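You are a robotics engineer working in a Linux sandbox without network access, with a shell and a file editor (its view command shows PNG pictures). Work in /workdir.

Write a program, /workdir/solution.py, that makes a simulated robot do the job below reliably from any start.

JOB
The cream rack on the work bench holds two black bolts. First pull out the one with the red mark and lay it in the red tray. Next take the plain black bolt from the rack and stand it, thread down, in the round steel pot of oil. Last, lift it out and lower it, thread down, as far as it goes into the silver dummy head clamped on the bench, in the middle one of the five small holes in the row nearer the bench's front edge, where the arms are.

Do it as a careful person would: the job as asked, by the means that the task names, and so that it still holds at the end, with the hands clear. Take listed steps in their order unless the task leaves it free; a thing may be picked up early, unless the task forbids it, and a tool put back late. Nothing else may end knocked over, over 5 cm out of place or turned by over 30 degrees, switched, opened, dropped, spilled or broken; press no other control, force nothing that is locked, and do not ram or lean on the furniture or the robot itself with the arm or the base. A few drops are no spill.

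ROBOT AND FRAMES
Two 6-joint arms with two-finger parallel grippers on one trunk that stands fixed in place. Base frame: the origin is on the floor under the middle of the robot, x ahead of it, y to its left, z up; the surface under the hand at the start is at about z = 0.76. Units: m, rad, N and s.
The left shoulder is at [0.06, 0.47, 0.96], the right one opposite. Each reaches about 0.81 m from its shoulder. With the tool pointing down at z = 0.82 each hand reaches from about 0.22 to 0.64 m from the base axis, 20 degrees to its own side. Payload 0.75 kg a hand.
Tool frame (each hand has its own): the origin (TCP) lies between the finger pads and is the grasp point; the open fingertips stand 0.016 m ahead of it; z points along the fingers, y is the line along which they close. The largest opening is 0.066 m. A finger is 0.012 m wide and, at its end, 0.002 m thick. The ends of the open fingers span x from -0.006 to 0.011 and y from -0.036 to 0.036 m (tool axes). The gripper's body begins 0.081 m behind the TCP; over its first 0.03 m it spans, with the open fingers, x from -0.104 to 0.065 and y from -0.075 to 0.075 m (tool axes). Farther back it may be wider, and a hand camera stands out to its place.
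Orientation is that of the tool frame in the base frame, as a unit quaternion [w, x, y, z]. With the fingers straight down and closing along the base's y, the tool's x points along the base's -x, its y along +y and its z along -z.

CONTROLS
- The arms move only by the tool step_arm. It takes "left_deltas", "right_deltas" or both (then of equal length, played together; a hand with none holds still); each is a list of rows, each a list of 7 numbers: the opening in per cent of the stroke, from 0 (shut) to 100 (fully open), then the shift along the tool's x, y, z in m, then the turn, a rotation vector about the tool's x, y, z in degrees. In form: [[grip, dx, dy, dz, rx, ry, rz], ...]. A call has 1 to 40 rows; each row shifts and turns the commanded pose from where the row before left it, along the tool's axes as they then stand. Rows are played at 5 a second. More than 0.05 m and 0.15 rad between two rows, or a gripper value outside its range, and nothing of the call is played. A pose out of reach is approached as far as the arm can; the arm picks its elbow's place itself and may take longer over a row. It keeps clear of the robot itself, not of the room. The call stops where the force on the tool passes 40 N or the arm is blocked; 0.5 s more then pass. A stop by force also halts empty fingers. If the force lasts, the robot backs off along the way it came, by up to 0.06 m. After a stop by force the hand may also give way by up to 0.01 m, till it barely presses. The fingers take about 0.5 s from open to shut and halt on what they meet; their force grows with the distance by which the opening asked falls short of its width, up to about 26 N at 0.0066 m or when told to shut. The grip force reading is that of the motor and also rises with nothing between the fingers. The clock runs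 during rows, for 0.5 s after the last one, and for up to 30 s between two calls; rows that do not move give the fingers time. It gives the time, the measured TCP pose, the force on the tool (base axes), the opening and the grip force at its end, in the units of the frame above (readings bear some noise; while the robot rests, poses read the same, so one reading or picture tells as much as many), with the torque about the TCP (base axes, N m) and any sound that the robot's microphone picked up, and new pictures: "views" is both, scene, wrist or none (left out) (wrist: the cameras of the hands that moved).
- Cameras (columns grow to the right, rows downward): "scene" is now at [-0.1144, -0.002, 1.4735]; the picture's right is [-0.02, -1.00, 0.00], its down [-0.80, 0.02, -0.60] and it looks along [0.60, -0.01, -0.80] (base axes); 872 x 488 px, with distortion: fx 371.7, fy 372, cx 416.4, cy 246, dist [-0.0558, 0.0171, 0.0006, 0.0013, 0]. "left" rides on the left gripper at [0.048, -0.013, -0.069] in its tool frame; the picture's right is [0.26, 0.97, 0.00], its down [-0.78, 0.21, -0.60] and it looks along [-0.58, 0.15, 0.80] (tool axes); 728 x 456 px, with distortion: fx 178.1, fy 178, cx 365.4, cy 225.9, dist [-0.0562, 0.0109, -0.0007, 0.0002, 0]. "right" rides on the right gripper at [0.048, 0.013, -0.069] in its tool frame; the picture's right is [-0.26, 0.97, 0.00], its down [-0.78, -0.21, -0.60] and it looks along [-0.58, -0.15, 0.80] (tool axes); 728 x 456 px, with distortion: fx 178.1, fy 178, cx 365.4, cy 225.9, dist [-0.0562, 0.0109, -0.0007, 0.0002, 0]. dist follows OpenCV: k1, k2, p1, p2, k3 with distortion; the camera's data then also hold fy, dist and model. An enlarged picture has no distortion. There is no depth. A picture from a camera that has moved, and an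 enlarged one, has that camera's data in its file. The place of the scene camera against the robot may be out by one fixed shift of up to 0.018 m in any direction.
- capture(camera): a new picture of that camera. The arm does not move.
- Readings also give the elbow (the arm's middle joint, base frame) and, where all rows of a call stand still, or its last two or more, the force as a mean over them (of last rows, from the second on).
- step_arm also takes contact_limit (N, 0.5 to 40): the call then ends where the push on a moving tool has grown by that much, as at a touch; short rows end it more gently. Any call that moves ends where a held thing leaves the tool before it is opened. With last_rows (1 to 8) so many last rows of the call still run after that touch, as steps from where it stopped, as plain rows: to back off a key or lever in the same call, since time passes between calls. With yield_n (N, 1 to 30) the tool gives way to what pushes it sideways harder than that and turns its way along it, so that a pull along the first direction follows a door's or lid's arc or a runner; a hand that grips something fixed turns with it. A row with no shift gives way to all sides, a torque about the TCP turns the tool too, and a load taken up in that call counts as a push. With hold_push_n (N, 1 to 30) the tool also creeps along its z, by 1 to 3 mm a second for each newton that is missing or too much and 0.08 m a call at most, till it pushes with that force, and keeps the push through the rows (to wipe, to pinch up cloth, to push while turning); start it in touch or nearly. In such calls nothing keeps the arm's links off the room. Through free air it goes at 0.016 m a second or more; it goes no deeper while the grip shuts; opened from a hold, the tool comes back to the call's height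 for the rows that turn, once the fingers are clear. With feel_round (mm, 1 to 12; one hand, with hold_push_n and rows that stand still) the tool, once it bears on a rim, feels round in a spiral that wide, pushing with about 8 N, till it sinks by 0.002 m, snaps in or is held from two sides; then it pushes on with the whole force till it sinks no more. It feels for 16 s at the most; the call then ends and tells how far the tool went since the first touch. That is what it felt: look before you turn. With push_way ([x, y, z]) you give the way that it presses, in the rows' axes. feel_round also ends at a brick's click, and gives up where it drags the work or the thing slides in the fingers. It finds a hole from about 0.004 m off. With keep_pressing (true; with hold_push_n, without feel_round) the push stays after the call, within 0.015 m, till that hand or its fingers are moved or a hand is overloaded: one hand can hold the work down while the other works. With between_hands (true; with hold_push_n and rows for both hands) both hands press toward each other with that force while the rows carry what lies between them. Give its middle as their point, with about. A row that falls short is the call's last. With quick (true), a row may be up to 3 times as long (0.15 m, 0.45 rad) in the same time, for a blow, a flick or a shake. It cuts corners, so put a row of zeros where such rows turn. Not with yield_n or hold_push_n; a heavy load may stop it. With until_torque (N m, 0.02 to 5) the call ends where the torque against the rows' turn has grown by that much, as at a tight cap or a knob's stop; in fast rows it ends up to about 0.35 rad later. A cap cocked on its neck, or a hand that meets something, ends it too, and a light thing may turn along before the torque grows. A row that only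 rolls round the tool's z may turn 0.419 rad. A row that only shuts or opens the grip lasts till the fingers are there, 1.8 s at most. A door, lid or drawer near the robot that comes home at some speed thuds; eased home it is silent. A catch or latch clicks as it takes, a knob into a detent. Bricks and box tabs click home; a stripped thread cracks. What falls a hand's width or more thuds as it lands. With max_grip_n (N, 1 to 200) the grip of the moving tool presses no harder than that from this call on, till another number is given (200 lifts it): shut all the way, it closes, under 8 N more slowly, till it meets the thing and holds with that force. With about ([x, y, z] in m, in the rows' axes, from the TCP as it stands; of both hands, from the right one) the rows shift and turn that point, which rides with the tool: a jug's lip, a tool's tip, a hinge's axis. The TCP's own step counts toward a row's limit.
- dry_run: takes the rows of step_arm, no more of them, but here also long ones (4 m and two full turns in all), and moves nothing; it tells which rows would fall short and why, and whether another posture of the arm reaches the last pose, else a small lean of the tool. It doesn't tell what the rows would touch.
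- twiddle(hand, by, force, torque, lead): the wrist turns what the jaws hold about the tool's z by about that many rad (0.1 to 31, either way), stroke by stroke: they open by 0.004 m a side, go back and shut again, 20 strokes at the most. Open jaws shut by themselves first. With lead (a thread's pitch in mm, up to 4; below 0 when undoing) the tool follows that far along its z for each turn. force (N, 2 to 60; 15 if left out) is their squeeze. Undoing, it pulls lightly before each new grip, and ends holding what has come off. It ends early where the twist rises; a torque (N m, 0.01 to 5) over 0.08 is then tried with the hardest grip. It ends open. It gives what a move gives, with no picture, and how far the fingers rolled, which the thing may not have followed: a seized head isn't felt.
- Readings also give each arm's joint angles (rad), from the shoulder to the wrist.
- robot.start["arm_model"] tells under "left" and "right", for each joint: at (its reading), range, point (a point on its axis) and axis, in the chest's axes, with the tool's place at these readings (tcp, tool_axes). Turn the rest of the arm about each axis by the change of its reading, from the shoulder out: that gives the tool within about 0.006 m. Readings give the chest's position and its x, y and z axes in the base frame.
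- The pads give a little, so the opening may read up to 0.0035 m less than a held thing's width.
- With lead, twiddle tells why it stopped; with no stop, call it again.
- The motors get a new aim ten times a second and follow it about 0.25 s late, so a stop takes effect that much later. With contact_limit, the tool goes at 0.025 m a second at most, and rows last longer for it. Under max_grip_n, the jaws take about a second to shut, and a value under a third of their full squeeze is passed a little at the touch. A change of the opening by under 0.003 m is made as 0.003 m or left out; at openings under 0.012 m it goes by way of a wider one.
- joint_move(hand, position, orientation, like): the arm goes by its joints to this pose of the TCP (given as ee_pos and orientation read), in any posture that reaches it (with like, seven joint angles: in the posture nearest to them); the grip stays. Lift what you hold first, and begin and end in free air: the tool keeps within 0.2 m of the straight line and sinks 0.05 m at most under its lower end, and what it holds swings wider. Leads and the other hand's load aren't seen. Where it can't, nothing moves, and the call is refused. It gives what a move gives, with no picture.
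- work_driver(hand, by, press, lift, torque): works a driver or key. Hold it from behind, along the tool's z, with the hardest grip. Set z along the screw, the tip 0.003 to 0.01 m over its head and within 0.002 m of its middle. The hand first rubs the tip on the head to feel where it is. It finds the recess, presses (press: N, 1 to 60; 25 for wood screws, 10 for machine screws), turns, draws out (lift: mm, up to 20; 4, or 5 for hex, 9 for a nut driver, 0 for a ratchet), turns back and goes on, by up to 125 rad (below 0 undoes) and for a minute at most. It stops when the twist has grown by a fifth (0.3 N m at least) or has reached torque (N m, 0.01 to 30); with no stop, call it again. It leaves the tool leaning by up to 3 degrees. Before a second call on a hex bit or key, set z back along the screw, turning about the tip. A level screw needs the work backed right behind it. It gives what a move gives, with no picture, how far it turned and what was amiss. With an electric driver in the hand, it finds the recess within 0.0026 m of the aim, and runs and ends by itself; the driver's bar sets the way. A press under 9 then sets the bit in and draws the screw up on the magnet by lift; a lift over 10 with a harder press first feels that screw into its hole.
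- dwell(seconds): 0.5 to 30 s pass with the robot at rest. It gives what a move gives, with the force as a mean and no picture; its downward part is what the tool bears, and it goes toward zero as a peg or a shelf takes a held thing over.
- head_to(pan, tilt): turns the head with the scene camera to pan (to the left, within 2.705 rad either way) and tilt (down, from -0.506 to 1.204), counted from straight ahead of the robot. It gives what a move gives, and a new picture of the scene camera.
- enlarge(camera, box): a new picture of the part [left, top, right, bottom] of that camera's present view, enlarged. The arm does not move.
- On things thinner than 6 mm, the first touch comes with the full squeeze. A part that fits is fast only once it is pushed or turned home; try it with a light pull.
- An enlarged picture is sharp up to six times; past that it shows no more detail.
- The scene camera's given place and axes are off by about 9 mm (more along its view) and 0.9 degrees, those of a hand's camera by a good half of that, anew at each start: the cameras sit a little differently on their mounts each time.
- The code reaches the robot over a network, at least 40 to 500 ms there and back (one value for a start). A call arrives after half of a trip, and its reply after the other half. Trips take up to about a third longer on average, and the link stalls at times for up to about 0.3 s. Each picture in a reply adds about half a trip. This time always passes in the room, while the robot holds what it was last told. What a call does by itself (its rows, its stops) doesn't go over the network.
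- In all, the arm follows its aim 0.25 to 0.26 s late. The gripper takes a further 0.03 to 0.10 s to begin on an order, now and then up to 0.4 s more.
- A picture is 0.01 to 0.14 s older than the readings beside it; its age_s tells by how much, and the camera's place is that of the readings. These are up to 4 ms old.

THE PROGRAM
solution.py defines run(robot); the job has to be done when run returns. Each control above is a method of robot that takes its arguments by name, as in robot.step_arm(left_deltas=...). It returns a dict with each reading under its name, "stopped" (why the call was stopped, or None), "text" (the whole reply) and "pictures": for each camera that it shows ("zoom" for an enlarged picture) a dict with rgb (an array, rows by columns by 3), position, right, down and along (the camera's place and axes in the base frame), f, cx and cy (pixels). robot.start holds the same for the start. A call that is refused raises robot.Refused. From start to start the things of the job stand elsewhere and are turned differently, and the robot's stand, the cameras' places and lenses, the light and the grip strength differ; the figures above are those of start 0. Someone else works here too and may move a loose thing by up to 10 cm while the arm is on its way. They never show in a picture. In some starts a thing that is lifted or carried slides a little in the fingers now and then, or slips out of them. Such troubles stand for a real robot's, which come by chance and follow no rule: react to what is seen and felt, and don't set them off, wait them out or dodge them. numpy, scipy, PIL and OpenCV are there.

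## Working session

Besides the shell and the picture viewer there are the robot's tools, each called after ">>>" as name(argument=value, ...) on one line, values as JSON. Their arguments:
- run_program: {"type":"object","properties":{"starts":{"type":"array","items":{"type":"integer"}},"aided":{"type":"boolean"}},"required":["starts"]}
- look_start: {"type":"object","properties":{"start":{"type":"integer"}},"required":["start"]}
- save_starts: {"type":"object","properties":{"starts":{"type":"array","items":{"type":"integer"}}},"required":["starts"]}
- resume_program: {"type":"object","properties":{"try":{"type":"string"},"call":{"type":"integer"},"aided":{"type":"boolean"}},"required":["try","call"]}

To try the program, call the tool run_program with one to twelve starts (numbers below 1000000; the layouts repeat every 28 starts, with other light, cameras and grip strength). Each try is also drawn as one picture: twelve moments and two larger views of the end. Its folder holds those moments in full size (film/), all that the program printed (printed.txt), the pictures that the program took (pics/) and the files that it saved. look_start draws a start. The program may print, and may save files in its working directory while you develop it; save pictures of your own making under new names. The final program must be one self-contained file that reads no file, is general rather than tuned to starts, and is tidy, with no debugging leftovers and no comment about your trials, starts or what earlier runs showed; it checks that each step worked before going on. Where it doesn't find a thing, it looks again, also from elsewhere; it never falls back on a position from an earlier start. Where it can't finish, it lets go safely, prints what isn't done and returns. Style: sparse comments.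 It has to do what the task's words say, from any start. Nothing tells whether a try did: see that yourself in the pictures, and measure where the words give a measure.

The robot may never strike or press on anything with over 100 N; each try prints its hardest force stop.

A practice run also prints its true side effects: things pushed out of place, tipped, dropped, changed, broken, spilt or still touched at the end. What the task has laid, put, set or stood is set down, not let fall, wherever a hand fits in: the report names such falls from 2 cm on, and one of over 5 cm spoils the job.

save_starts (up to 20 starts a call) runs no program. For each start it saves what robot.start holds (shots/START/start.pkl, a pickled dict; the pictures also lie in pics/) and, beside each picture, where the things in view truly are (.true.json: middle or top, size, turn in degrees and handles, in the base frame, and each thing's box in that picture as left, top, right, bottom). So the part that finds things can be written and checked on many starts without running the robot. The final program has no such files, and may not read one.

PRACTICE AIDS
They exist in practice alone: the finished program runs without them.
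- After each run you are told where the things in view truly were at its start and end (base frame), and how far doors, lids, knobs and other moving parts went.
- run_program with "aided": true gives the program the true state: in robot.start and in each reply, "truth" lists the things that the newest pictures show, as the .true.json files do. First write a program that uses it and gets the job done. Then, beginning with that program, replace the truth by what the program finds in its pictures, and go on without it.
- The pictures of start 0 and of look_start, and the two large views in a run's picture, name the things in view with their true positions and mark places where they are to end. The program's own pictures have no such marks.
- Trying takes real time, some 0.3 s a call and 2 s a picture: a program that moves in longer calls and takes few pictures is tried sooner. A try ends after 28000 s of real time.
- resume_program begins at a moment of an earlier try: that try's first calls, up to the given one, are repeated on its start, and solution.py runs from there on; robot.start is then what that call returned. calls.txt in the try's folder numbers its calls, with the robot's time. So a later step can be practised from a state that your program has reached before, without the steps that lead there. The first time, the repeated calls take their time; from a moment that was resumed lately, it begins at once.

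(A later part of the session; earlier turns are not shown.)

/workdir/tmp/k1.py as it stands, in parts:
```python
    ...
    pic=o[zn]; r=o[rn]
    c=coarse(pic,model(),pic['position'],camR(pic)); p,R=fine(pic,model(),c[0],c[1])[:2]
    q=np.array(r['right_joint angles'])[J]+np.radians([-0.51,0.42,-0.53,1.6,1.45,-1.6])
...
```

View /workdir/tmp/m.png

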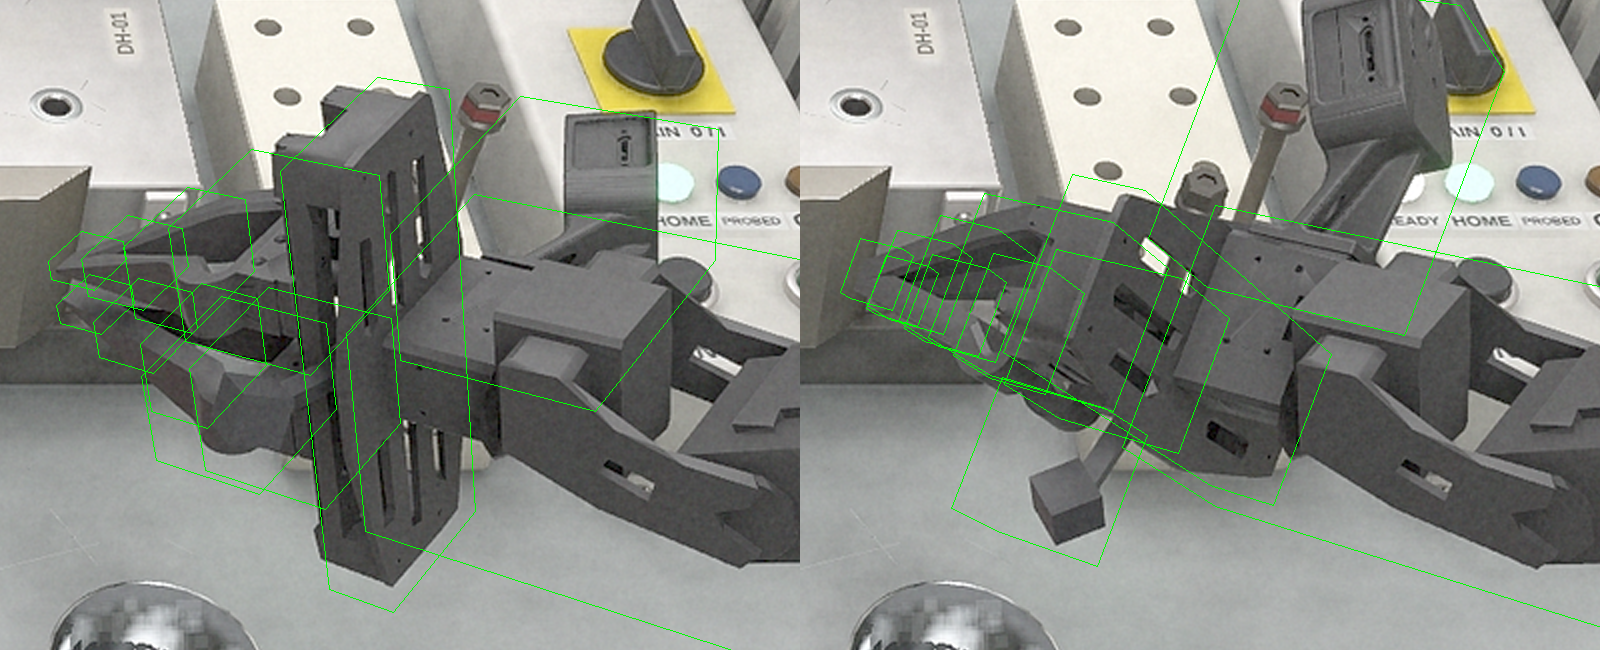

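```bash
cd /workdir; mkdir -p src; cat > src/a_kin.py <<'EOF'
"""Put the red-marked bolt in the tray, oil the plain bolt and set it in the dummy head.

The arms and cameras are calibrated on the hole patterns of the head and the rack.
All places are in the frame that this gives: the base frame with the bench at BENCH.
"""
import itertools

import cv2
import numpy as np
from scipy.ndimage import map_coordinates
from scipy.optimize import least_squares
from scipy.spatial.transform import Rotation

UP = np.array([0.0, 0.0, 1.0])
DEG = np.pi / 180

# Sizes of the things, in m.
BENCH = 0.76
HEAD_TOP, RACK_TOP = BENCH + 0.114, BENCH + 0.06
RACK_FLOOR = BENCH + 0.006
BOLT_LENGTH, SHANK_LENGTH, SHANK_RADIUS, FLANGE_RADIUS = 0.142, 0.129, 0.005, 0.0095
POT_RIM, POT_FLOOR, POT_RADIUS = BENCH + 0.06, BENCH + 0.005, 0.039
TRAY_RIM, TRAY_FLOOR, TRAY_HALF = BENCH + 0.04, BENCH + 0.004, np.array([0.085, 0.055])
# Holes as x, y, z and radius, from the middle of the top face.
HOLES = {
    'head': np.array([(0, 0.096 * k, 0, 0.0265) for k in (-1.5, -0.5, 0.5, 1.5)]
                     + [(x, 0.096 * k, -0.001, 0.0057) for x in (-0.0477, 0.0477) for k in range(-2, 3)]),
    'rack': np.array([(0.05 * k, y, 0, 0.0063) for k in range(-2, 3) for y in (-0.022, 0.022)]),
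}

# The robot. Joint angles are kept with the right arm's signs and without the fixed third joint.
HANDS = ('right', 'left')
OTHER = {'right': 'left', 'left': 'right'}
SHOULDER = {'right': np.array([0.06, -0.47, 0.96]), 'left': np.array([0.06, 0.47, 0.96])}
SIGN = {'right': np.ones(6), 'left': np.array([-1, 1, 1, -1, 1, -1.0])}
ELBOW_OFFSET, UPPER_ARM, FOREARM, HAND_LENGTH = 0.05955, 0.3, 0.3, 0.1998
LOWEST = np.array([-2.2, -1.7, 0.45, -2.9, -1.72, -2.9])
HIGHEST = np.array([2.2, 1.15, 3.0, 2.9, 2.1, 2.9])
STROKE = 0.066


class Trouble(Exception):
    """A step did not work."""


# ---------------------------------------------------------------- geometry

def unit(v):
    v = np.asarray(v, float)
    return v / np.linalg.norm(v, axis=-1, keepdims=True)


def turn(vector):
    return cv2.Rodrigues(np.array(vector, float))[0]


def rotvec(R):
    return Rotation.from_matrix(R).as_rotvec()


def frame(p=(0, 0, 0), R=None):
    T = np.eye(4)
    T[:3, 3] = p
    if R is not None:
        T[:3, :3] = R
    return T


def inverse(T):
    return frame(-T[:3, :3].T @ T[:3, 3], T[:3, :3].T)


def apply(T, points):
    return np.asarray(points) @ T[:3, :3].T + T[:3, 3]


def nudge(six):
    return frame(six[:3], turn(six[3:]))


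def gap(A, B):
    """Shift and turn from pose A to pose B, in A's axes."""
    D = inverse(A) @ B
    return np.r_[D[:3, 3], rotvec(D[:3, :3])]


def shifted(T, v):
    return frame(T[:3, 3] + v, T[:3, :3])


def between(A, B, part):
    return A @ nudge(gap(A, B) * part)


def flat(azimuth):
    azimuth = np.asarray(azimuth, float)
    return np.stack([np.cos(azimuth), np.sin(azimuth), 0 * azimuth], -1)


def bearing(hand, p):
    return np.arctan2(p[1] - SHOULDER[hand][1], p[0] - SHOULDER[hand][0])


def pointing(p, azimuth, pitch, roll=0.0):
    """Tool pose whose fingers point along the azimuth and down by the pitch."""
    return frame(p, turn(azimuth * UP) @ turn([0, np.pi / 2 + pitch, 0]) @ turn(roll * UP))


def slopes(function, x, step=1e-5):
    y = function(x)
    return np.column_stack([(function(x + step * e) - y) / step for e in np.eye(len(x))])


# ---------------------------------------------------------------- kinematics

def links(hand, q, extra=(0, 0, 0)):
    """Frames of the upper arm (at the shoulder), the forearm (at the elbow) and the tool."""
    upper = frame(SHOULDER[hand], turn([0, 0, q[0]]) @ turn([0, q[1], 0]))
    fore = upper @ frame([ELBOW_OFFSET, 0, UPPER_ARM + extra[0]], turn([0, q[2], 0]))
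    wrist = turn([0, 0, q[3]]) @ turn([0, q[4], 0]) @ turn([0, 0, q[5]])
    tool = fore @ frame((FOREARM + extra[1]) * UP + (HAND_LENGTH + extra[2]) * wrist[:, 2], wrist)
    return upper, fore, tool


def forward(hand, q):
    return links(hand, q)[2]


def gravity_load(hand, q):
    """Rough torque of the arm's own weight about each joint."""
    upper, fore, tool = links(hand, q)
    wrist = apply(fore, FOREARM * UP)
    masses = [(1, 0.8, apply(upper, 0.2 * UP)), (2, 0.8, apply(fore, 0.19 * UP)), (5, 0.75, apply(tool, -0.11 * UP))]
    axes = [UP, upper[:3, 1], upper[:3, 1], fore[:3, 2], fore[:3, :3] @ [-np.sin(q[3]), np.cos(q[3]), 0], tool[:3, 2]]
    pivots = [upper[:3, 3], upper[:3, 3], fore[:3, 3], wrist, wrist, wrist]
    load = np.zeros(6)
    for j, (axis, pivot) in enumerate(zip(axes, pivots)):
        lever = sum(mass * (centre - pivot) for last, mass, centre in masses if last >= j)
        load[j] = 9.81 * (axis[1] * lever[0] - axis[0] * lever[1])
    return load


def postures(hand, T):
    """The elbow-up joint angles, within the joints' ranges, that put the tool at T."""
    w = T[:3, 3] - HAND_LENGTH * T[:3, 2] - SHOULDER[hand]
    span, upper = np.linalg.norm(w), np.hypot(ELBOW_OFFSET, UPPER_ARM)
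    if not 0.05 < span < upper + FOREARM:
        return []
    bend = np.arctan2(ELBOW_OFFSET, UPPER_ARM)
    shoulder = np.arccos(w[2] / span) - np.arccos((upper ** 2 + span ** 2 - FOREARM ** 2) / (2 * upper * span)) - bend
    elbow = np.arccos((span ** 2 - upper ** 2 - FOREARM ** 2) / (2 * upper * FOREARM)) + bend
    waist = np.arctan2(w[1], w[0])
    R = (turn([0, 0, waist]) @ turn([0, shoulder + elbow, 0])).T @ T[:3, :3]
    found = []
    for s in (1, -1):
        q = np.array([waist, shoulder, elbow, np.arctan2(s * R[1, 2], s * R[0, 2]),
                      s * np.arccos(np.clip(R[2, 2], -1, 1)), np.arctan2(s * R[2, 1], -s * R[2, 0])])
        if (q > LOWEST).all() and (q < HIGHEST).all():
            found.append(q)
    return found


def posture_near(hand, T, q):
    return min(postures(hand, T), key=lambda c: np.abs(c - q).sum(), default=None)


# ---------------------------------------------------------------- clearance

def box(T, low, high):
    low, high = np.array(low, float), np.array(high, float)
    return T @ frame((low + high) / 2), (high - low) / 2


def hand_parts(hand, width):
    """Corners of the boxes round the gripper, in the tool frame."""
    side = 0.013 if hand == 'right' else -0.013
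    parts = [((-0.032, -0.075, -0.102), (0.022, 0.075, -0.072)),
             ((-0.115, -0.023, -0.155), (-0.03, 0.023, -0.1)),
             ((0.022, side - 0.015, -0.09), (0.065, side + 0.015, -0.057)),
             ((-0.033, -0.033, -0.2), (0.033, 0.033, -0.102))]
    for near, far, back, front, thick in ((0.016, 0.004, -0.006, 0.011, 0.006), (0.004, -0.012, -0.009, 0.013, 0.011),
                                          (-0.012, -0.034, -0.014, 0.016, 0.022), (-0.034, -0.072, -0.02, 0.02, 0.04)):
        parts += [((back, width / 2, far), (front, width / 2 + thick, near)),
                  ((back, -width / 2 - thick, far), (front, -width / 2, near))]
    return parts


def lattice(low, high, spacing):
    counts = np.ceil((np.array(high) - low) / spacing).astype(int) + 1
    return np.array(list(itertools.product(*map(np.linspace, low, high, counts))))


ARM_PARTS = (((-0.03, -0.035, 0.06), (0.09, 0.035, 0.33)), ((-0.035, -0.04, -0.03), (0.035, 0.04, 0.32)))
ARM_POINTS = [lattice(*part, 0.045) for part in ARM_PARTS]
HAND_POINTS = {}


def arm_boxes(hand, frames, width):
    return ([box(T, *part) for T, part in zip(frames, ARM_PARTS)]
            + [box(frames[2], *part) for part in hand_parts(hand, width)])


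def arm_points(hand, frames, width):
    key = hand, round(width, 3)
    if key not in HAND_POINTS:
        HAND_POINTS[key] = np.vstack([lattice(*part, 0.024) for part in hand_parts(*key)])
    return np.vstack([apply(frames[2], HAND_POINTS[key]), apply(frames[1], ARM_POINTS[1])])


def clearance(points, boxes):
    """Least distance of the points from the boxes; below zero inside."""
    least = 1.0
    middle = points.mean(0)
    radius = np.linalg.norm(points - middle, axis=1).max()
    for T, half in boxes:
        if np.linalg.norm(np.maximum(np.abs((middle - T[:3, 3]) @ T[:3, :3]) - half, 0)) > radius + min(least, 0.05):
            continue
        d = np.abs((points - T[:3, 3]) @ T[:3, :3]) - half
        least = min(least, (np.linalg.norm(np.maximum(d, 0), axis=1) + np.minimum(d.max(1), 0)).min())
    return least


EOF
cat > src/b_cal.py <<'EOF'
# ---------------------------------------------------------------- pictures

class View:
    """A picture with its camera's pose: x to the right, y down, z along the view."""

    def __init__(self, camera, picture):
        self.camera = camera
        self.rgb = np.asarray(picture['rgb'])
        self.grey = self.rgb.mean(2).astype(np.float32)
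        self.f = np.array([picture['f'], picture.get('fy', picture['f'])], float)
        self.centre = np.array([picture['cx'], picture['cy']], float)
        self.dist = np.array(picture.get('dist', np.zeros(5)), float)
        U, _, V = np.linalg.svd(np.column_stack([picture['right'], picture['down'], picture['along']]))
        self.reading = frame(picture['position'], U @ V)
        self.pose = self.reading

    @property
    def eye(self):
        return self.pose[:3, 3]

    def project(self, points, pose=None):
        pose = self.pose if pose is None else pose
        d = (np.asarray(points) - pose[:3, 3]) @ pose[:3, :3]
        depth = np.maximum(d[..., 2], 0.3 * np.hypot(d[..., 0], d[..., 1]) + 1e-6)
        x, y = d[..., 0] / depth, d[..., 1] / depth
        k1, k2, p1, p2, k3 = self.dist
        r2 = x * x + y * y
        k = 1 + r2 * (k1 + r2 * (k2 + r2 * k3))
        return np.stack([x * k + 2 * p1 * x * y + p2 * (r2 + 2 * x * x),
                         y * k + 2 * p2 * x * y + p1 * (r2 + 2 * y * y)], -1) * self.f + self.centre

    def rays(self, pixels):
        K = np.array([[self.f[0], 0, self.centre[0]], [0, self.f[1], self.centre[1]], [0, 0, 1]])
        xy = cv2.undistortPointsIter(np.array(pixels, float).reshape(-1, 1, 2), K, self.dist, None, None,
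                                     (cv2.TERM_CRITERIA_COUNT, 30, 0)).reshape(-1, 2)
        return unit(np.c_[xy, np.ones(len(xy))]) @ self.pose[:3, :3].T

    def on_level(self, pixels, z):
        rays = self.rays(pixels)
        return self.eye + rays * (z - self.eye[2]) / np.minimum(rays[:, 2:], -0.02)

    def scale(self, points):
        """Pixels per metre at the points."""
        return self.f[0] / np.maximum((np.asarray(points) - self.eye) @ self.pose[:3, 2], 0.02)

    def shows(self, points, border=0):
        uv = self.project(points)
        return ((uv >= border) & (uv <= np.array(self.grey.shape[::-1]) - 1 - border)).all(-1)


def sample(image, pixels):
    return map_coordinates(image, [pixels[..., 1], pixels[..., 0]], order=1, cval=np.nan)


def blurred(image, sigma):
    return cv2.GaussianBlur(image, (0, 0), max(sigma, 0.5))


def brightening_edges(grey, pixels, normals, reach):
    """Along each normal, the offset of the sharpest step from dark to bright, and its height."""
    offsets = np.arange(-reach - 1.5, reach + 1.51, 0.5)
    profile = np.nan_to_num(sample(grey, pixels[:, None] + offsets[:, None] * normals[:, None]), nan=-1e4)
    rise = profile[:, 4:] - profile[:, :-4]
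    offsets = offsets[2:-2]
    peak = rise.argmax(1)
    height = rise.max(1)
    weight = np.clip(rise - 0.6 * height[:, None], 1e-9, None) * (np.abs(offsets - offsets[peak, None]) < 2.1)
    sound = (profile.min(1) >= 0) & (peak > 0) & (peak < len(offsets) - 1)
    return weight @ offsets / weight.sum(1), np.where(sound, height, 0)


def dark_spots(view):
    """Dark ellipses on a bright ground, as column, row and long diameter."""
    grey = blurred(view.grey, 0.6)
    ring = np.linspace(0, 2 * np.pi, 16, endpoint=False)
    spots = []
    for level in (45, 65, 90, 120, 150):
        for outline in cv2.findContours((grey < level).astype(np.uint8), cv2.RETR_LIST, cv2.CHAIN_APPROX_NONE)[0]:
            area = -cv2.contourArea(outline, True)
            if len(outline) < 5 or area <= 0:
                continue
            middle, (short, long), angle = cv2.fitEllipse(outline)
            if not 2 < long < 400 or short < 0.15 * long:
                continue
            if abs(area / (np.pi * short * long / 4) - 1) > (0.1 if area > 40 else 0.35):
                continue
            around = np.c_[(0.6 * short + 2.5) * np.cos(ring), (0.6 * long + 2.5) * np.sin(ring)]
            outside = sample(grey, middle + around @ turn(angle * DEG * UP)[:2, :2].T)
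            inside = sample(grey, np.array([middle]))[0]
            if np.percentile(outside, 20) > max(1.5 * inside, 70):
                spots.append((abs(level - (inside + np.median(outside)) / 2), *middle, long + 1, short + 1))
    kept = []
    for _, u, v, long, short in sorted(spots):
        if all(np.hypot(u - k[0], v - k[1]) > 0.4 * short + 1.5 for k in kept):
            kept.append((u, v, long))
    return np.array(kept).reshape(-1, 3)


def find_pattern(views, name, height):
    """Middle and turn of the head's or the rack's hole pattern, wherever it lies on the bench."""
    holes = HOLES[name]
    seen, radii = [], []
    for view in views:
        spots = dark_spots(view)
        if len(spots):
            points = view.on_level(spots[:, :2], height)
            seen.append(points[:, 0] + 1j * points[:, 1])
            radii.append(spots[:, 2] / view.scale(points) / 2)
    if not seen:
        return None
    seen, radii = np.concatenate(seen), np.concatenate(radii)
    model = holes[:, 0] + 1j * holes[:, 1]
    alike = np.abs(np.log(radii / holes[:, 3:])) < 0.4
    best, found = 0.55 * len(holes), None
    for a, b in itertools.combinations(range(len(holes)), 2):
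        for i, j in itertools.product(np.flatnonzero(alike[a]), np.flatnonzero(alike[b])):
            spin = (seen[j] - seen[i]) / (model[b] - model[a])
            if abs(abs(spin) - 1) > 0.07:
                continue
            middle = seen[i] - spin * model[a]
            misses = np.where(alike, np.abs((middle + spin * model)[:, None] - seen), 1).min(1)
            score = np.exp(-(misses / 0.006) ** 2).sum()
            if score > best:
                best, found = score, (middle.real, middle.imag, np.angle(spin ** 2) / 2)
    return found


def match_spots(view, holes, doubt):
    """Pairs of hole and dark spot, for a camera whose direction is in doubt by that angle."""
    spots = dark_spots(view)
    if len(spots) < 3:
        return [], []
    seen, wanted = view.rays(spots[:, :2]), unit(holes[:, :3] - view.eye)
    ratio = spots[:, 2] / (2 * holes[:, 3] * view.scale(holes[:, :3]))[:, None]
    possible = (wanted @ seen.T > np.cos(doubt)) & (ratio > 0.55) & (ratio < 2.2)
    weight = np.where(holes[:, 3] > 0.01, 2, 1)
    best, pairs = 4.5, ([], [])
    for (a, i), (b, j) in itertools.combinations(zip(*np.nonzero(possible)), 2):
        apart = np.linalg.norm(wanted[a] - wanted[b])
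        if apart < 0.1 or abs(np.linalg.norm(seen[i] - seen[j]) - apart) > 0.1 * apart:
            continue
        spin = Rotation.align_vectors(wanted[[a, b]], seen[[i, j]])[0]
        misses = np.where(possible, np.linalg.norm(wanted[:, None] - spin.apply(seen), axis=2), 1)
        score = weight @ np.exp(-(misses.min(1) / 0.015) ** 2)
        if score > best and spin.magnitude() < doubt:
            hit = np.flatnonzero(misses.min(1) < 0.02)
            best, pairs = score, (hit, spots[misses.argmin(1)[hit], :2])
    return pairs


# ---------------------------------------------------------------- calibration

class Calibration:
    """A Kalman filter over the places of the head and the rack and the flaws of arms and cameras."""

    # Shift and tilt of the base, joint offsets, sag under load, link lengths, camera mount.
    ARM_SPREAD = np.r_[[0.003] * 3, [0.25 * DEG] * 2, np.array([0.7, 0.7, 1, 2, 2, 2]) * DEG,
                       np.array([0.05, 0.2, 0.3]) * DEG, [0.001] * 3, [0.004] * 3, [0.5 * DEG] * 3]
    PART = {'head': slice(0, 4), 'rack': slice(4, 8), 'scene': slice(8, 17),
            'right': slice(17, 40), 'left': slice(40, 63)}
    JITTER = np.r_[[0.0003] * 3, [0.05 * DEG] * 3]

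    def __init__(self):
        spread = np.r_[0.03, 0.03, 0.0003, 3 * DEG, 0.03, 0.03, 0.0003, 3 * DEG,
                       [0.007] * 3, [0.8 * DEG] * 3, [0.01] * 3, self.ARM_SPREAD, self.ARM_SPREAD]
        self.x = np.zeros(len(spread))
        self.cov = np.diag(spread ** 2)

    def place(self, name, x=None):
        four = (self.x if x is None else x)[self.PART[name]]
        return frame(four[:3], turn(four[3] * UP))

    def holes(self, x=None):
        return np.vstack([np.c_[apply(self.place(name, x), holes[:, :3]), holes[:, 3]] for name, holes in HOLES.items()])

    def joint_errors(self, hand, q, flaws):
        errors = flaws[5:11].copy()
        errors[[1, 2, 4]] += flaws[11:14] * gravity_load(hand, q)[[1, 2, 4]]
        return errors

    def links(self, hand, q, x=None):
        """True frames of the arm whose joints read q."""
        flaws = (self.x if x is None else x)[self.PART[hand]]
        base = frame(SHOULDER[hand] + flaws[:3], turn([*flaws[3:5], 0])) @ frame(-SHOULDER[hand])
        return [base @ T for T in links(hand, q + self.joint_errors(hand, q, flaws), flaws[14:17])]

    def joints_for(self, hand, T, near):
        """Joint readings at which the tool truly is at T."""
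        aim, q = T, near
        for _ in range(3):
            errors = self.joint_errors(hand, q, self.x[self.PART[hand]])
            q = posture_near(hand, aim, q + errors)
            if q is None:
                raise Trouble('a pose is out of reach')
            q = q - errors
            aim = T @ inverse(self.links(hand, q)[2]) @ aim
        return q

    def camera(self, camera, reading, q, x=None):
        flaws = (self.x if x is None else x)[self.PART[camera]]
        if camera == 'scene':
            return shifted(reading @ nudge(flaws[:6]), flaws[6:])
        return self.links(camera, q, x)[2] @ inverse(forward(camera, q)) @ reading @ nudge(flaws[17:])

    def learn(self, view, q):
        """Fit the view's pose to the holes that it shows. Tells whether it showed enough of them."""
        before = self.camera(view.camera, view.reading, q)
        mean = np.r_[self.x[:8], np.zeros(6)]
        G = slopes(lambda x: np.r_[x[:8], gap(before, self.camera(view.camera, view.reading, q, x))], self.x)
        cov = G @ self.cov @ G.T + np.diag(np.r_[np.zeros(8), self.JITTER ** 2])
        root = np.linalg.cholesky(cov)

        def fit(misses, start):
            def residuals(w):
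                z = mean + root @ w
                e = misses(self.holes(z), before @ nudge(z[8:]))
                return np.r_[np.sign(e) * np.sqrt(2 * np.log1p(e * e / 2)), w]
            result = least_squares(residuals, start, x_scale='jac', max_nfev=30)
            view.pose = before @ nudge((mean + root @ result.x)[8:])
            return result

        view.pose = before
        holes = self.holes()
        shown = np.flatnonzero(view.shows(holes[:, :3]))
        if len(shown) < 3:
            return False
        spread = slopes(lambda z: unit(apply(inverse(before @ nudge(z[8:])), self.holes(z)[shown, :3])).ravel(), mean)
        doubt = 3 * np.linalg.norm((spread @ root).reshape(len(shown), -1), axis=1).max()
        w = np.zeros(14)
        if doubt * view.f[0] > 4:
            hit, pixels = match_spots(view, holes[shown], min(doubt + 0.02, 0.2))
            if len(hit) < 3:
                return False
            for noise in (0.03 * view.f[0], 0.006 * view.f[0]):
                w = fit(lambda h, T: (view.project(h[shown[hit], :3], T) - pixels).ravel() / noise, w).x
        for reach in (2.5, 1.5):
            owner, spoke, pixels, normals, noise = hole_edges(view, self.holes(mean + root @ w), reach)
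            if len(owner) < 30 or len(set(owner)) < 3:
                view.pose = before
                return False
            result = fit(lambda h, T: ((view.project(h[owner, :3] + spoke, T) - pixels) * normals).sum(1) / noise, w)
            w = result.x
        if np.median(np.abs(result.fun[:-14])) > 0.7 or np.abs(w).max() > 7:
            view.pose = before
            return False
        gain = self.cov @ G.T @ np.linalg.inv(root).T
        self.x = self.x + gain @ w
        self.cov = self.cov - gain @ (np.eye(14) - np.linalg.inv(result.jac.T @ result.jac)) @ gain.T
        return True


def hole_edges(view, holes, reach):
    """Measured points on the holes' rims, each with its hole and its offset from that hole's middle."""
    holes_shown = np.flatnonzero(view.shows(holes[:, :3], -40))
    counts = np.where(holes[holes_shown, 3] > 0.01, 32, 12)
    owner = np.repeat(holes_shown, counts)
    angle = np.concatenate([np.linspace(0, 2 * np.pi, n, endpoint=False) for n in counts])
    spoke = holes[owner, 3:] * flat(angle)
    pixels = view.project(holes[owner, :3] + spoke)
    along = view.project(holes[owner, :3] + holes[owner, 3:] * flat(angle + 0.01)) - pixels
    normals = unit(np.c_[-along[:, 1], along[:, 0]] + 1e-12)
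    scale = view.scale(holes[owner, :3])
    offset, height = brightening_edges(view.grey, pixels, normals, reach * max(1, 0.0006 * np.median(scale)))
    good = height > 25
    pixels = pixels + offset[:, None] * normals
    return owner[good], spoke[good], pixels[good], normals[good], np.hypot(0.4, 0.00025 * scale[good])


EOF
cat > src/c_arm.py <<'EOF'
# ---------------------------------------------------------------- arms

class Arm:
    """One arm. Each joint is aimed past its goal by as much as it sticks and sags."""

    SAG = np.array([0, -0.2, -0.17, -0.4, -0.3, 0]) * DEG
    FRICTION = np.array([0.22, 0.35, 0.3, 0.4, 0.25, 0.35]) * DEG
    LOAD_FRICTION = np.array([0, 0.12, 0.1, 0, 0, 0]) * DEG

    def __init__(self, cell, hand):
        self.cell, self.hand = cell, hand
        self.read()
        self.aim = self.q.copy()
        self.opening = STROKE
        self.bias = np.zeros((2, 6))
        self.held = None

    def read(self):
        reply, hand = self.cell.reply, self.hand
        q = np.delete(reply[hand + '_joint angles'], 2) * SIGN[hand]
        w, x, y, z = reply[hand + '_orientation']
        T = frame(reply[hand + '_ee_pos'], Rotation.from_quat([x, y, z, w]).as_matrix())
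        weight = np.r_[[5.0] * 3, [0.5] * 3]
        J = slopes(lambda v: weight * gap(T, forward(hand, v)), q)
        self.q = q - np.linalg.solve(J.T @ J + np.eye(6), J.T @ (weight * gap(T, forward(hand, q))))
        self.width = reply[hand + '_width']
        self.force = np.array(reply[hand + '_contact_force'])

    @property
    def tool(self):
        return self.cell.cal.links(self.hand, self.q)[2]

    def boxes(self):
        return arm_boxes(self.hand, self.cell.cal.links(self.hand, self.q), self.width)

    def lag(self, q, way):
        load = gravity_load(self.hand, q)
        return (self.SAG * load + way * (self.FRICTION + self.LOAD_FRICTION * np.abs(load))
                + self.bias[0] * (1 - way) / 2 + self.bias[1] * (1 + way) / 2)

    def learn_lag(self, way):
        miss = np.clip(self.aim - self.q - self.lag(self.q, way), -0.5 * DEG, 0.5 * DEG)
        self.bias = np.clip(self.bias + miss * np.array([way < -0.9, way > 0.9]), -1.5 * DEG, 1.5 * DEG)

    def play(self, aims, rest=1, **options):
        """Play one row for each aim. Gives the reason for a stop, or None."""
        grip = float(np.clip(100 * self.opening / STROKE, 0, 100))
        poses = [forward(self.hand, q) for q in [self.aim, *aims]]
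        rows = []
        for A, B in zip(poses, poses[1:]):
            step = gap(A, B)
            parts = int(max(np.linalg.norm(step[:3]) / 0.04, np.linalg.norm(step[3:]) / 0.12)) + 1
            for k in range(parts):
                step = gap(between(A, B, k / parts), between(A, B, (k + 1) / parts))
                rows.append([grip, *step[:3].tolist(), *(step[3:] / DEG).tolist()])
        rows += [[grip, 0, 0, 0, 0, 0, 0]] * rest
        for first in range(0, len(rows), 40):
            stop = self.cell.call('step_arm', views='none', **{self.hand + '_deltas': rows[first:first + 40]}, **options)
            if stop:
                self.aim = self.q + self.lag(self.q, np.zeros(6))
                return stop
        if len(aims):
            self.aim = aims[-1]
        return None

    def swing(self, q):
        """Go by the joints, through free air."""
        aim = q + self.lag(q, np.tanh((q - self.q) / (0.5 * DEG)))
        T = forward(self.hand, aim)
        x, y, z, w = Rotation.from_matrix(T[:3, :3]).as_quat()
        stop = self.cell.call('joint_move', hand=self.hand, position=T[:3, 3].tolist(),
                              orientation=[float(v) for v in (w, x, y, z)],
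                              like=np.insert(aim * SIGN[self.hand], 2, 0).tolist())
        self.aim = self.q + self.lag(self.q, np.zeros(6)) if stop else aim
        return stop

    def glide(self, T, step=0.012, free=True, **options):
        """Move the tool along a straight line to T."""
        start = self.tool
        way_to_go = gap(start, T)
        count = int(max(np.linalg.norm(way_to_go[:3]), 0.3 * np.linalg.norm(way_to_go[3:])) / step) + 1
        q, aims = self.q, []
        for k in range(1, count + 1):
            previous, q = q, self.cell.cal.joints_for(self.hand, between(start, T, k / count), q)
            way = np.tanh((q - previous) * count / (0.1 * DEG))
            aims.append(q + self.lag(q, way))
        stop = self.play(aims, **options)
        if free and not stop:
            self.learn_lag(way)
        return stop

    def settle(self, T, tolerance=0.001, point=(0, 0, 0), tries=8):
        """Bring the tool to T, judged at the TCP and at that point of the tool frame."""
        goal = self.cell.cal.joints_for(self.hand, T, self.q)
        marks = np.array([(0, 0, 0), point, (0, 0.03, -0.03)])
        for _ in range(tries):
            if np.linalg.norm(apply(self.tool, marks) - apply(T, marks), axis=1).max() < tolerance:
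                return True
            error = goal - self.q
            way = np.sign(error) * (np.abs(error) > tolerance * np.array([0.4, 0.4, 0.5, 1.5, 1.0, 3.0]))
            if self.play([goal + self.lag(goal, way)]):
                return False
            self.learn_lag(way)
        return np.linalg.norm(apply(self.tool, marks) - apply(T, marks), axis=1).max() < tolerance

    def grip(self, opening, **options):
        self.opening = opening
        return self.play([], rest=3, **options)


EOF
cat > src/d_cell.py <<'EOF'
# ---------------------------------------------------------------- the cell

class Cell:
    """The robot with what it knows of the bench."""

    def __init__(self, robot):
        self.robot = robot
        self.reply = robot.start
        self.cal = Calibration()
        self.arms = {hand: Arm(self, hand) for hand in HANDS}
        self.lens = {name: View(name, picture) for name, picture in robot.start['pictures'].items()}
        self.mount = {hand: inverse(forward(hand, arm.q)) @ self.lens[hand].reading for hand, arm in self.arms.items()}
        self.tray = self.pot = None
        self.bolts = {}

    def call(self, control, **arguments):
        self.reply = getattr(self.robot, control)(**arguments)
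        for arm in self.arms.values():
            arm.read()
        return self.reply['stopped']

    def joints(self, camera):
        return self.arms[camera].q if camera in self.arms else None

    def placed(self, view):
        view.pose = self.cal.camera(view.camera, view.reading, self.joints(view.camera))
        return view

    def turn_head(self, pan, tilt):
        self.call('head_to', pan=pan, tilt=tilt)
        self.lens['scene'] = View('scene', self.reply['pictures']['scene'])
        return self.placed(self.lens['scene'])

    def aimed(self, camera):
        """The camera's lens at its present pose."""
        if camera in self.arms:
            self.lens[camera].reading = forward(camera, self.arms[camera].q) @ self.mount[camera]
        return self.placed(self.lens[camera])

    def look(self, camera, points=None, margin=0.02):
        """A new picture, enlarged round the points if they fill only a part of it."""
        if points is not None:
            lens = self.aimed(camera)
            points = np.reshape(points, (-1, 3))
            size = np.array(lens.grey.shape[::-1])
            pixels, pad = lens.project(points), margin * lens.scale(points)[:, None]
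            low, high = np.clip((pixels - pad).min(0), 0, size), np.clip((pixels + pad).max(0), 0, size)
            half = size / 2 * max(((high - low) / size).max(), 1 / 6)
            if half[0] < 0.4 * size[0]:
                middle = np.clip((low + high) / 2, half, size - half)
                corners = np.r_[middle - half, middle + half].round().astype(int).tolist()
                return self.placed(View(camera, self.robot.enlarge(camera=camera, box=corners)['pictures']['zoom']))
        return self.placed(View(camera, self.robot.capture(camera=camera)['pictures'][camera]))

    def learn(self, view):
        return self.cal.learn(view, self.joints(view.camera))

    # Obstacles

    def fixtures(self):
        head, rack = self.cal.place('head'), self.cal.place('rack')
        room = np.eye(4)
        return [box(room, (-1, -2, 0), (2, 2, BENCH)),
                box(room, (-0.5, -0.7, 0), (0.185, 0.7, 0.835)),
                *(box(frame(SHOULDER[hand]), (-0.085, -0.085, -0.2), (0.085, 0.085, 0.03)) for hand in HANDS),
                box(head, (-0.1, -0.245, -0.2), (0.12, 0.225, 0)),
                box(head, (-0.125, -0.25, -0.2), (-0.1, 0.25, -0.06)),
                box(head, (-0.125, -0.19, -0.2), (-0.085, -0.12, 0.014)),
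                box(head, (-0.125, 0.15, -0.2), (-0.085, 0.25, 0.014)),
                box(head, (-0.19, 0.235, -0.2), (0.2, 0.8, -0.095)),
                box(head, (-0.15, 0.255, -0.2), (0.2, 0.8, 0.185)),
                box(rack, (-0.125, -0.044, -0.1), (0.125, 0.044, 0)),
                box(rack, (-0.13, -0.21, -0.1), (0.16, -0.075, 0.025)),
                box(rack, (0.02, -0.21, -0.1), (0.16, -0.075, 0.07))]

    def survey(self):
        """Find the head and the rack with the scene camera."""
        for pan in (0.0, -0.25, 0.25):
            self.turn_head(pan, 0.85)
            views = [self.look('scene', [(0.42, y, 0.83), (0.8, y, 0.87)], 0.03) for y in (-0.25, 0.12)]
            found = {name: find_pattern(views, name, top) for name, top in (('head', HEAD_TOP), ('rack', RACK_TOP))}
            if all(found.values()):
                break
        else:
            raise Trouble('the dummy head or the rack is not in sight')
        for name, top in (('head', HEAD_TOP), ('rack', RACK_TOP)):
            x, y, yaw = found[name]
            self.cal.x[self.cal.PART[name]] = x, y, top, yaw
        if not self.learn(self.look('scene', self.cal.holes()[:, :3], 0.03)):
            raise Trouble('the holes of the head and the rack cannot be measured')


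EOF
cat > dev/mk.sh <<'EOF'
#!/bin/bash
cd /workdir; cat src/[a-z]_*.py > dev/core.py
EOF
chmod +x dev/mk.sh; dev/mk.sh
cat > dev/wrap.py <<'EOF'
import sys, pickle, time, numpy as np
class Proxy:
    def __init__(s, robot):
        s._r=robot; s.start=robot.start; s.Refused=robot.Refused; s.n=0
        s.f=open('calls.pkl','wb'); pickle.dump(robot.start,s.f); s.last=robot.start
    def __getattr__(s,name):
        def call(**k):
            try: r=getattr(s._r,name)(**k)
            except s.Refused as e:
                pickle.dump((name,k,('refused',str(e))),s.f); s.f.flush(); log('REFUSED',name,e); raise
            s.n+=1; pickle.dump((name,k,r),s.f); s.f.flush(); s.last=r
            if r.get('stopped'): log('STOP #%d'%s.n,name,r['stopped'])
            return r
        return call
_log=None
def log(*a):
    global _log
    if _log is None: _log=open('log.txt','w',buffering=1)
    print(*a,file=_log)
np.set_printoptions(suppress=True,linewidth=200,precision=4)
def load(run):
    f=open(f'/workdir/runs/{run}/calls.pkl','rb'); out=[]
    try:
        while True: out.append(pickle.load(f))
    except EOFError: pass
    return out[0],out[1:]
class Replay:
    class Refused(Exception): pass
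    def __init__(s,run):
        s.start,s.calls=load(run); s.n=0
    def __getattr__(s,name):
        def call(**k):
            n,kk,r=s.calls[s.n]
            assert n==name,(s.n,n,name)
            if isinstance(r,tuple): s.calls.pop(s.n); raise s.Refused(r[1])
            s.n+=1; s.last=r
            return r
        return call
EOF
cat > dev/e1.py <<'EOF'
from core import *
from wrap import *
def park(hand): 
    p=np.array([0.29,0.42 if hand=='left' else -0.42,1.1]); return posture_near(hand,pointing(p,bearing(hand,p),80*DEG),np.zeros(6))
def main(robot):
    c=Cell(robot); L=[]
    for h in HANDS: c.arms[h].swing(park(h))
    t=time.time(); c.survey(); log('survey',c.cal.x[:8],time.time()-t)
    H=c.cal.place('head')[:3,3]; rng=np.random.default_rng(0)
    for h in HANDS:
        a=c.arms[h]
        for i in range(14):
            while True:
                p=np.array([rng.uniform(0.33,0.58), H[1]+(rng.uniform(-0.35,0.05) if h=='right' else rng.uniform(-0.15,0.12)), rng.uniform(0.98,1.08)])
                T=pointing(p,bearing(h,p)+rng.uniform(-0.4,0.4),rng.uniform(15,90)*DEG,rng.uniform(-0.9,0.9))
                q=posture_near(h,T,np.zeros(6))
                if q is not None and abs(q[4])>0.3 and abs(q[3])<1.4 and all(clearance(arm_points(h,links(h,a.q+(q-a.q)*k),0.066),c.fixtures())>0.07 for k in np.linspace(0.2,1,8)): break
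            q0=a.q; a.swing(q); L.append((h,q0,a.aim,a.q))
            c.call('dwell',seconds=0.5)
            v=c.look(h); b=v.pose; t=time.time(); ok=c.learn(v); g=gap(b,v.pose)
            log(h,i,ok,'q',(a.q/DEG).round(),'innov',(g[:3]*1000).round(1),(g[3:]/DEG).round(2),'%.2f'%(time.time()-t))
            if i%3==2:
                P=c.cal.holes()[:,:3]; P=P[v.shows(P,20)]; P=P[np.argsort(np.linalg.norm(P-v.eye,axis=1))[:7]]
                z=c.look(h,P,0.03); ok=c.learn(z); g=gap(v.pose,z.pose); log('   zoom',ok,z.f,(g[:3]*1000).round(1),(g[3:]/DEG).round(2))
            if i>=8:
                T=shifted(a.tool,rng.normal(size=3)*0.003); n=robot.n; ok=a.settle(T,0.0005); log('   settle',ok,robot.n-n,(gap(T,a.tool)[:3]*1000).round(1),(a.bias/DEG).round(1).tolist())
        a.swing(park(h))
    log(c.cal.x[:17])
    for h in HANDS:
        f=c.cal.x[c.cal.PART[h]]; log(h,'base',f[:3]*1000,f[3:5]/DEG,'off',f[5:11]/DEG,'sag',f[11:14]/DEG,'len',f[14:17]*1000,'cam',f[17:20]*1000,f[20:]/DEG)
    pickle.dump(L,open('lag.pkl','wb'))
EOF
cat > solution.py <<'EOF'
import sys; sys.path.insert(0,'/workdir/dev')
import wrap, e1
def run(robot): e1.main(wrap.Proxy(robot))
EOF
```

```text
(no output)
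```

>>> run_program(starts=[6])

```text
start 6: the program ran to its end; ended at 197 s after 193 calls; force stops 0; side effects: none; picture: runs/006_start6/film.png
truly, at the start (base frame, m): red-marked reject bolt middle [0.55, -0.212, 0.837], turned 48.0 degrees; reject tray top [0.369, 0.305, 0.764], turned 176.0 degrees; head bolt middle [0.5, -0.168, 0.837], turned -90.0 degrees; steel oil pot middle [0.418, 0.036, 0.79], turned -20.0 degrees; red parts tray middle [0.369, 0.305, 0.78], turned 176.0 degrees; green run-out button middle [0.515, -0.363, 0.836], slid to -0.0 (shut 0.0, open 0.004); dummy head on the bench middle [0.63, 0.133, 0.843], turned -90.0 degrees
truly, at the end (base frame, m): red-marked reject bolt middle [0.55, -0.212, 0.837], turned 48.0 degrees; reject tray top [0.369, 0.305, 0.764], turned 176.0 degrees; head bolt middle [0.5, -0.168, 0.837], turned -90.0 degrees; steel oil pot middle [0.418, 0.036, 0.79], turned -20.0 degrees; probe tool zero button middle [0.518, 0.503, 1.016], slid to -0.0 (shut 0.0, open 0.004); probe tool slide switch middle [0.518, 0.547, 1.016], slid to 0.0 (shut 0.0, open 0.012); right seat foot middle [0.52, 0.491, 0.89], slid to -0.0 (shut 0.0, open 0.003); multi-probe tool middle [0.531, 0.635, 0.973], turned -90.0 degrees; green run-out button middle [0.515, -0.363, 0.836], slid to -0.0 (shut 0.0, open 0.004); red parts tray middle [0.369, 0.305, 0.78], turned 176.0 degrees; fourth probe middle [0.52, 0.539, 0.845], slid to -0.0 (shut 0.0, open 0.014); black run-in button middle [0.515, -0.303, 0.836], slid to -0.0 (shut 0.0, open 0.004); third probe middle [0.52, 0.635, 0.845], slid to -0.0 (shut 0.0, open 0.014)
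truly, parts that move: green run-out button slides from 0 (shut) to 4 (open) mm: -0 at the start, -0 to -0 on the way, -0 at the end; black run-in button slides from 0 (shut) to 4 (open) mm: -0 at the start, -0 to -0 on the way, -0 at the end; probe tool zero button slides from 0 (shut) to 4 (open) mm: -0 at the start, -0 to -0 on the way, -0 at the end; right seat foot slides from 0 (shut) to 3 (open) mm: -0 at the start, -0 to -0 on the way, -0 at the end; fourth probe slides from 0 (shut) to 14 (open) mm: -0 at the start, -0 to -0 on the way, -0 at the end; third probe slides from 0 (shut) to 14 (open) mm: -0 at the start, -0 to -0 on the way, -0 at the end; probe tool slide switch slides from 0 (shut) to 12 (open) mm: 0 at the start, 0 to 0 on the way, 0 at the end; main switch turns from 0 (shut) to 90 (open) degrees: 90 at the start, 90 to 90 on the way, 90 at the end
```

```bash
cd /workdir; cut -c1-170 runs/006_start6/log.txt | sed 's/\[\[.*//'; cat > tmp/lag.py <<'EOF'
import sys; sys.path.insert(0,'dev')
from core import *; from wrap import *
L=pickle.load(open('runs/006_start6/lag.pkl','rb'))
for j in range(6):
    X=[];Y=[]
    for h,q0,aim,q in L:
        if abs(q[j]-q0[j])<2*DEG: continue
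        s=np.sign(q[j]-q0[j]); t=gravity_load(h,q)[j]
        X.append([t,s,s*abs(t),h=='left',h=='right']);Y.append((aim-q)[j]/DEG)
    X=np.array(X,float);Y=np.array(Y)
    x=np.linalg.solve(X.T@X+np.diag([0.02,0,0.05,0.5,0.5]),X.T@Y); print(j,x.round(2),(X@x-Y).std().round(2),'tau',X[:,0].min().round(2),X[:,0].max().round(2))
EOF
python3 tmp/lag.py
```

```text
survey [ 0.6304  0.1457  0.8741 -0.0052  0.5991 -0.189   0.8199 -0.004 ] 8.06078839302063
right 0 True q [43. 36. 51. -6. 79. 67.] innov [ 2.1  2.2 -3.3] [ 2.36 -1.38  2.49] 0.12
right 1 True q [ 31.  41.  28.  -3. 100.  19.] innov [0.1 0.7 0.2] [-0.29  0.39  0.09] 0.11
right 2 True q [ 55.  25.  74. -10.  59.  39.] innov [-1.8  2.6  1.8] [-0.1   0.15 -0.16] 0.09
   zoom True [516.5 516.5] [-0.9 -0.2 -0.1] [ 0.03 -0.06 -0.  ]
right 3 True q [ 41.  30.  67.  10.  49. -36.] innov [ 1.1  0.3 -0.6] [-0.19 -0.01 -0.01] 0.09
right 4 True q [ 37.  16.  95.  58.  25. -57.] innov [-0.   0.1 -0.2] [-0.08  0.28  0.09] 0.06
right 5 True q [ 49.  32.  68.  59.  29. -43.] innov [ 0.1 -0.1  0.4] [-0.01  0.02 -0.01] 0.05
   zoom True [438.7 438.7] [-0.9  0.3  0.6] [ 0.07 -0.09 -0.03]
right 6 True q [ 50.   9.  92.   8.  24. -36.] innov [ 0.1  0.2 -0.2] [-0.02  0.01  0.02] 0.04
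right 7 True q [38. 31. 62. -8. 56. 20.] innov [ 0.1 -0.1  0.3] [-0.02 -0.01  0.03] 0.05
right 8 True q [ 38.  21.  71. -26.  47.  30.] innov [-0.1 -0.2  0.4] [-0.   -0.03  0.02] 0.06
   zoom True [469. 469.] [-0.2 -0.2  0.3] [ 0.04 -0.12  0.  ]
   settle False 8 [-1.2 -0.1  0.1] 
right 9 True q [ 42.   8.  86.  17.  53. -45.] innov [ 0.5  0.2 -0.3] [-0.03  0.05 -0.03] 0.05
   settle False 8 [0.2 0.4 0.6] 
right 10 True q [ 36.  39.  46.   3.  74. -44.] innov [ 0.   0.3 -0.2] [-0.03  0.   -0.02] 0.05
   settle False 8 [-0.3  0.3 -1.9] 
right 11 True q [ 27.   8.  86.  16.  59. -51.] innov [-0.1  0.2  0.1] [-0.01  0.07  0.  ] 0.04
   zoom True [455.8 455.8] [-0.4 -0.2  0.4] [ 0.04 -0.06  0.05]
   settle False 8 [-1.3  0.2 -0.9] 
right 12 True q [ 48.  10. 119. -43. -22.  24.] innov [0.5 0.3 0.2] [-0.03  0.08  0.06] 0.05
   settle False 8 [-0.3 -0.7 -0.3] 
right 13 True q [45. 27. 78. 18. 25. -2.] innov [ 0.2 -0.1 -0.3] [-0.04  0.09 -0.03] 0.05
   settle False 8 [ 0.2  1.3 -0.2] 
left 0 True q [-53.  -5. 116.  22.  34.  17.] innov [ 1.5 -6.8  0.5] [-0.07 -2.32  4.64] 0.11
left 1 True q [-34.  -5.  96.  -1.  74.  11.] innov [ 0.1 -2.6 -2.1] [-0.07 -0.05 -0.03] 0.09
left 2 True q [-34.   5. 111.  39.  25. -70.] innov [1.7 3.7 4.3] [-0.66  0.67  0.4 ] 0.10
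   zoom True [374.7 374.7] [-0.6  0.1  0.7] [ 0.16 -0.02  0.  ]
left 3 True q [-29.  22.  60.  -3.  82. -19.] innov [ 0.1  0.1 -1.3] [ 0.09 -0.06  0.03] 0.06
left 4 True q [-39.   6.  99. -29.  37. -10.] innov [ 0.9 -0.6  0.6] [ 0.07 -0.01 -0.02] 0.06
left 5 True q [-29.  23.  71.   3.  72.  39.] innov [0.5 0.2 0.8] [-0.08  0.02  0.07] 0.05
   zoom True [334.2 334.2] [0.3 0.1 0.1] [ 0.06 -0.08 -0.1 ]
left 6 True q [-42.  28.  54.  18.  65.  -4.] innov [ 0.  -0.4 -0.4] [ 0.04 -0.02 -0.01] 0.06
left 7 True q [-38.  19.  78.  19.  32.   4.] innov [0.  0.2 0.3] [0.   0.02 0.  ] 0.05
left 8 True q [-43.  28.  66. -20.  51.  25.] innov [0.3 0.  0.4] [-0.01 -0.01  0.03] 0.06
   zoom True [375. 375.] [-0.1  0.3 -0.5] [ 0.04 -0.02 -0.08]
   settle False 8 [-2.8  0.2 -1.2] 
left 9 True q [-34.  26.  59.  12.  67. -71.] innov [-0.1  0.3 -0.2] [-0.   -0.01  0.01] 0.04
   settle False 8 [-1.1  0.5 -0.7] 
left 10 True q [-36.  34.  46.  -7.  80.  -3.] innov [ 0.2 -0.4  0. ] [-0.02 -0.01  0.01] 0.05
   settle False 8 [1.8 0.1 1.8] 
left 11 True q [-49.  17.  96.  68.  27. -80.] innov [-0.  -0.2  0.2] [ 0.06 -0.03  0.02] 0.05
   zoom True [254.2 254.2] [-0.2  0.   0.1] [ 0.03 -0.01 -0.02]
   settle False 8 [-0.4 -0.3 -0.3] 
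left 12 True q [-36.  15. 111. -11. -21.  31.] innov [ 0.1 -0.  -0.2] [ 0.11 -0.   -0.02] 0.05
   settle True 5 [0.1 0.2 0.2] 
left 13 True q [-55.  30.  51.   1.  98.  48.] innov [-0.3 -0.2  0. ] [ 0.08 -0.03 -0.08] 0.05
   settle False 8 [ 0.7 -0.6 -0.5] 
[ 0.6284  0.1506  0.874   0.005   0.6001 -0.1846  0.82    0.0049 -0.0007  0.0016  0.0049 -0.0075  0.0084 -0.0149  0.0041  0.0015 -0.0096]
right base [ 1.3447 -0.6833 -2.92  ] [ 0.343  -0.1454] off [-0.5769 -0.1442  0.0752  2.8962  0.0607  1.3874] sag [ 0.0176 -0.0132 -0.1401] len [ 0.4867  0.5131 -0.1186] c
left base [-1.2862  0.6372 -0.2911] [ 0.207  -0.0267] off [-0.4016 -0.3203  0.2664  2.291   0.5853  2.5867] sag [0.0015 0.0372 0.0932] len [0.58   0.4629 0.449 ] cam [ 0.
0 [0.   0.15 0.   0.02 0.  ] 0.07 tau 0.0 0.0
1 [-0.19  0.56  0.09 -0.16 -0.1 ] 0.09 tau 4.22 8.5
2 [-0.05 -0.31  0.23 -0.07 -0.13] 0.14 tau 3.5 4.19
3 [-0.24  0.11  1.61 -0.01  0.07] 0.26 tau -0.25 0.21
4 [-0.63  0.33 -0.09 -0.07  0.03] 0.16 tau 0.01 0.63
5 [-0.    0.18 -0.   -0.13  0.06] 0.33 tau -0.0 0.0
```

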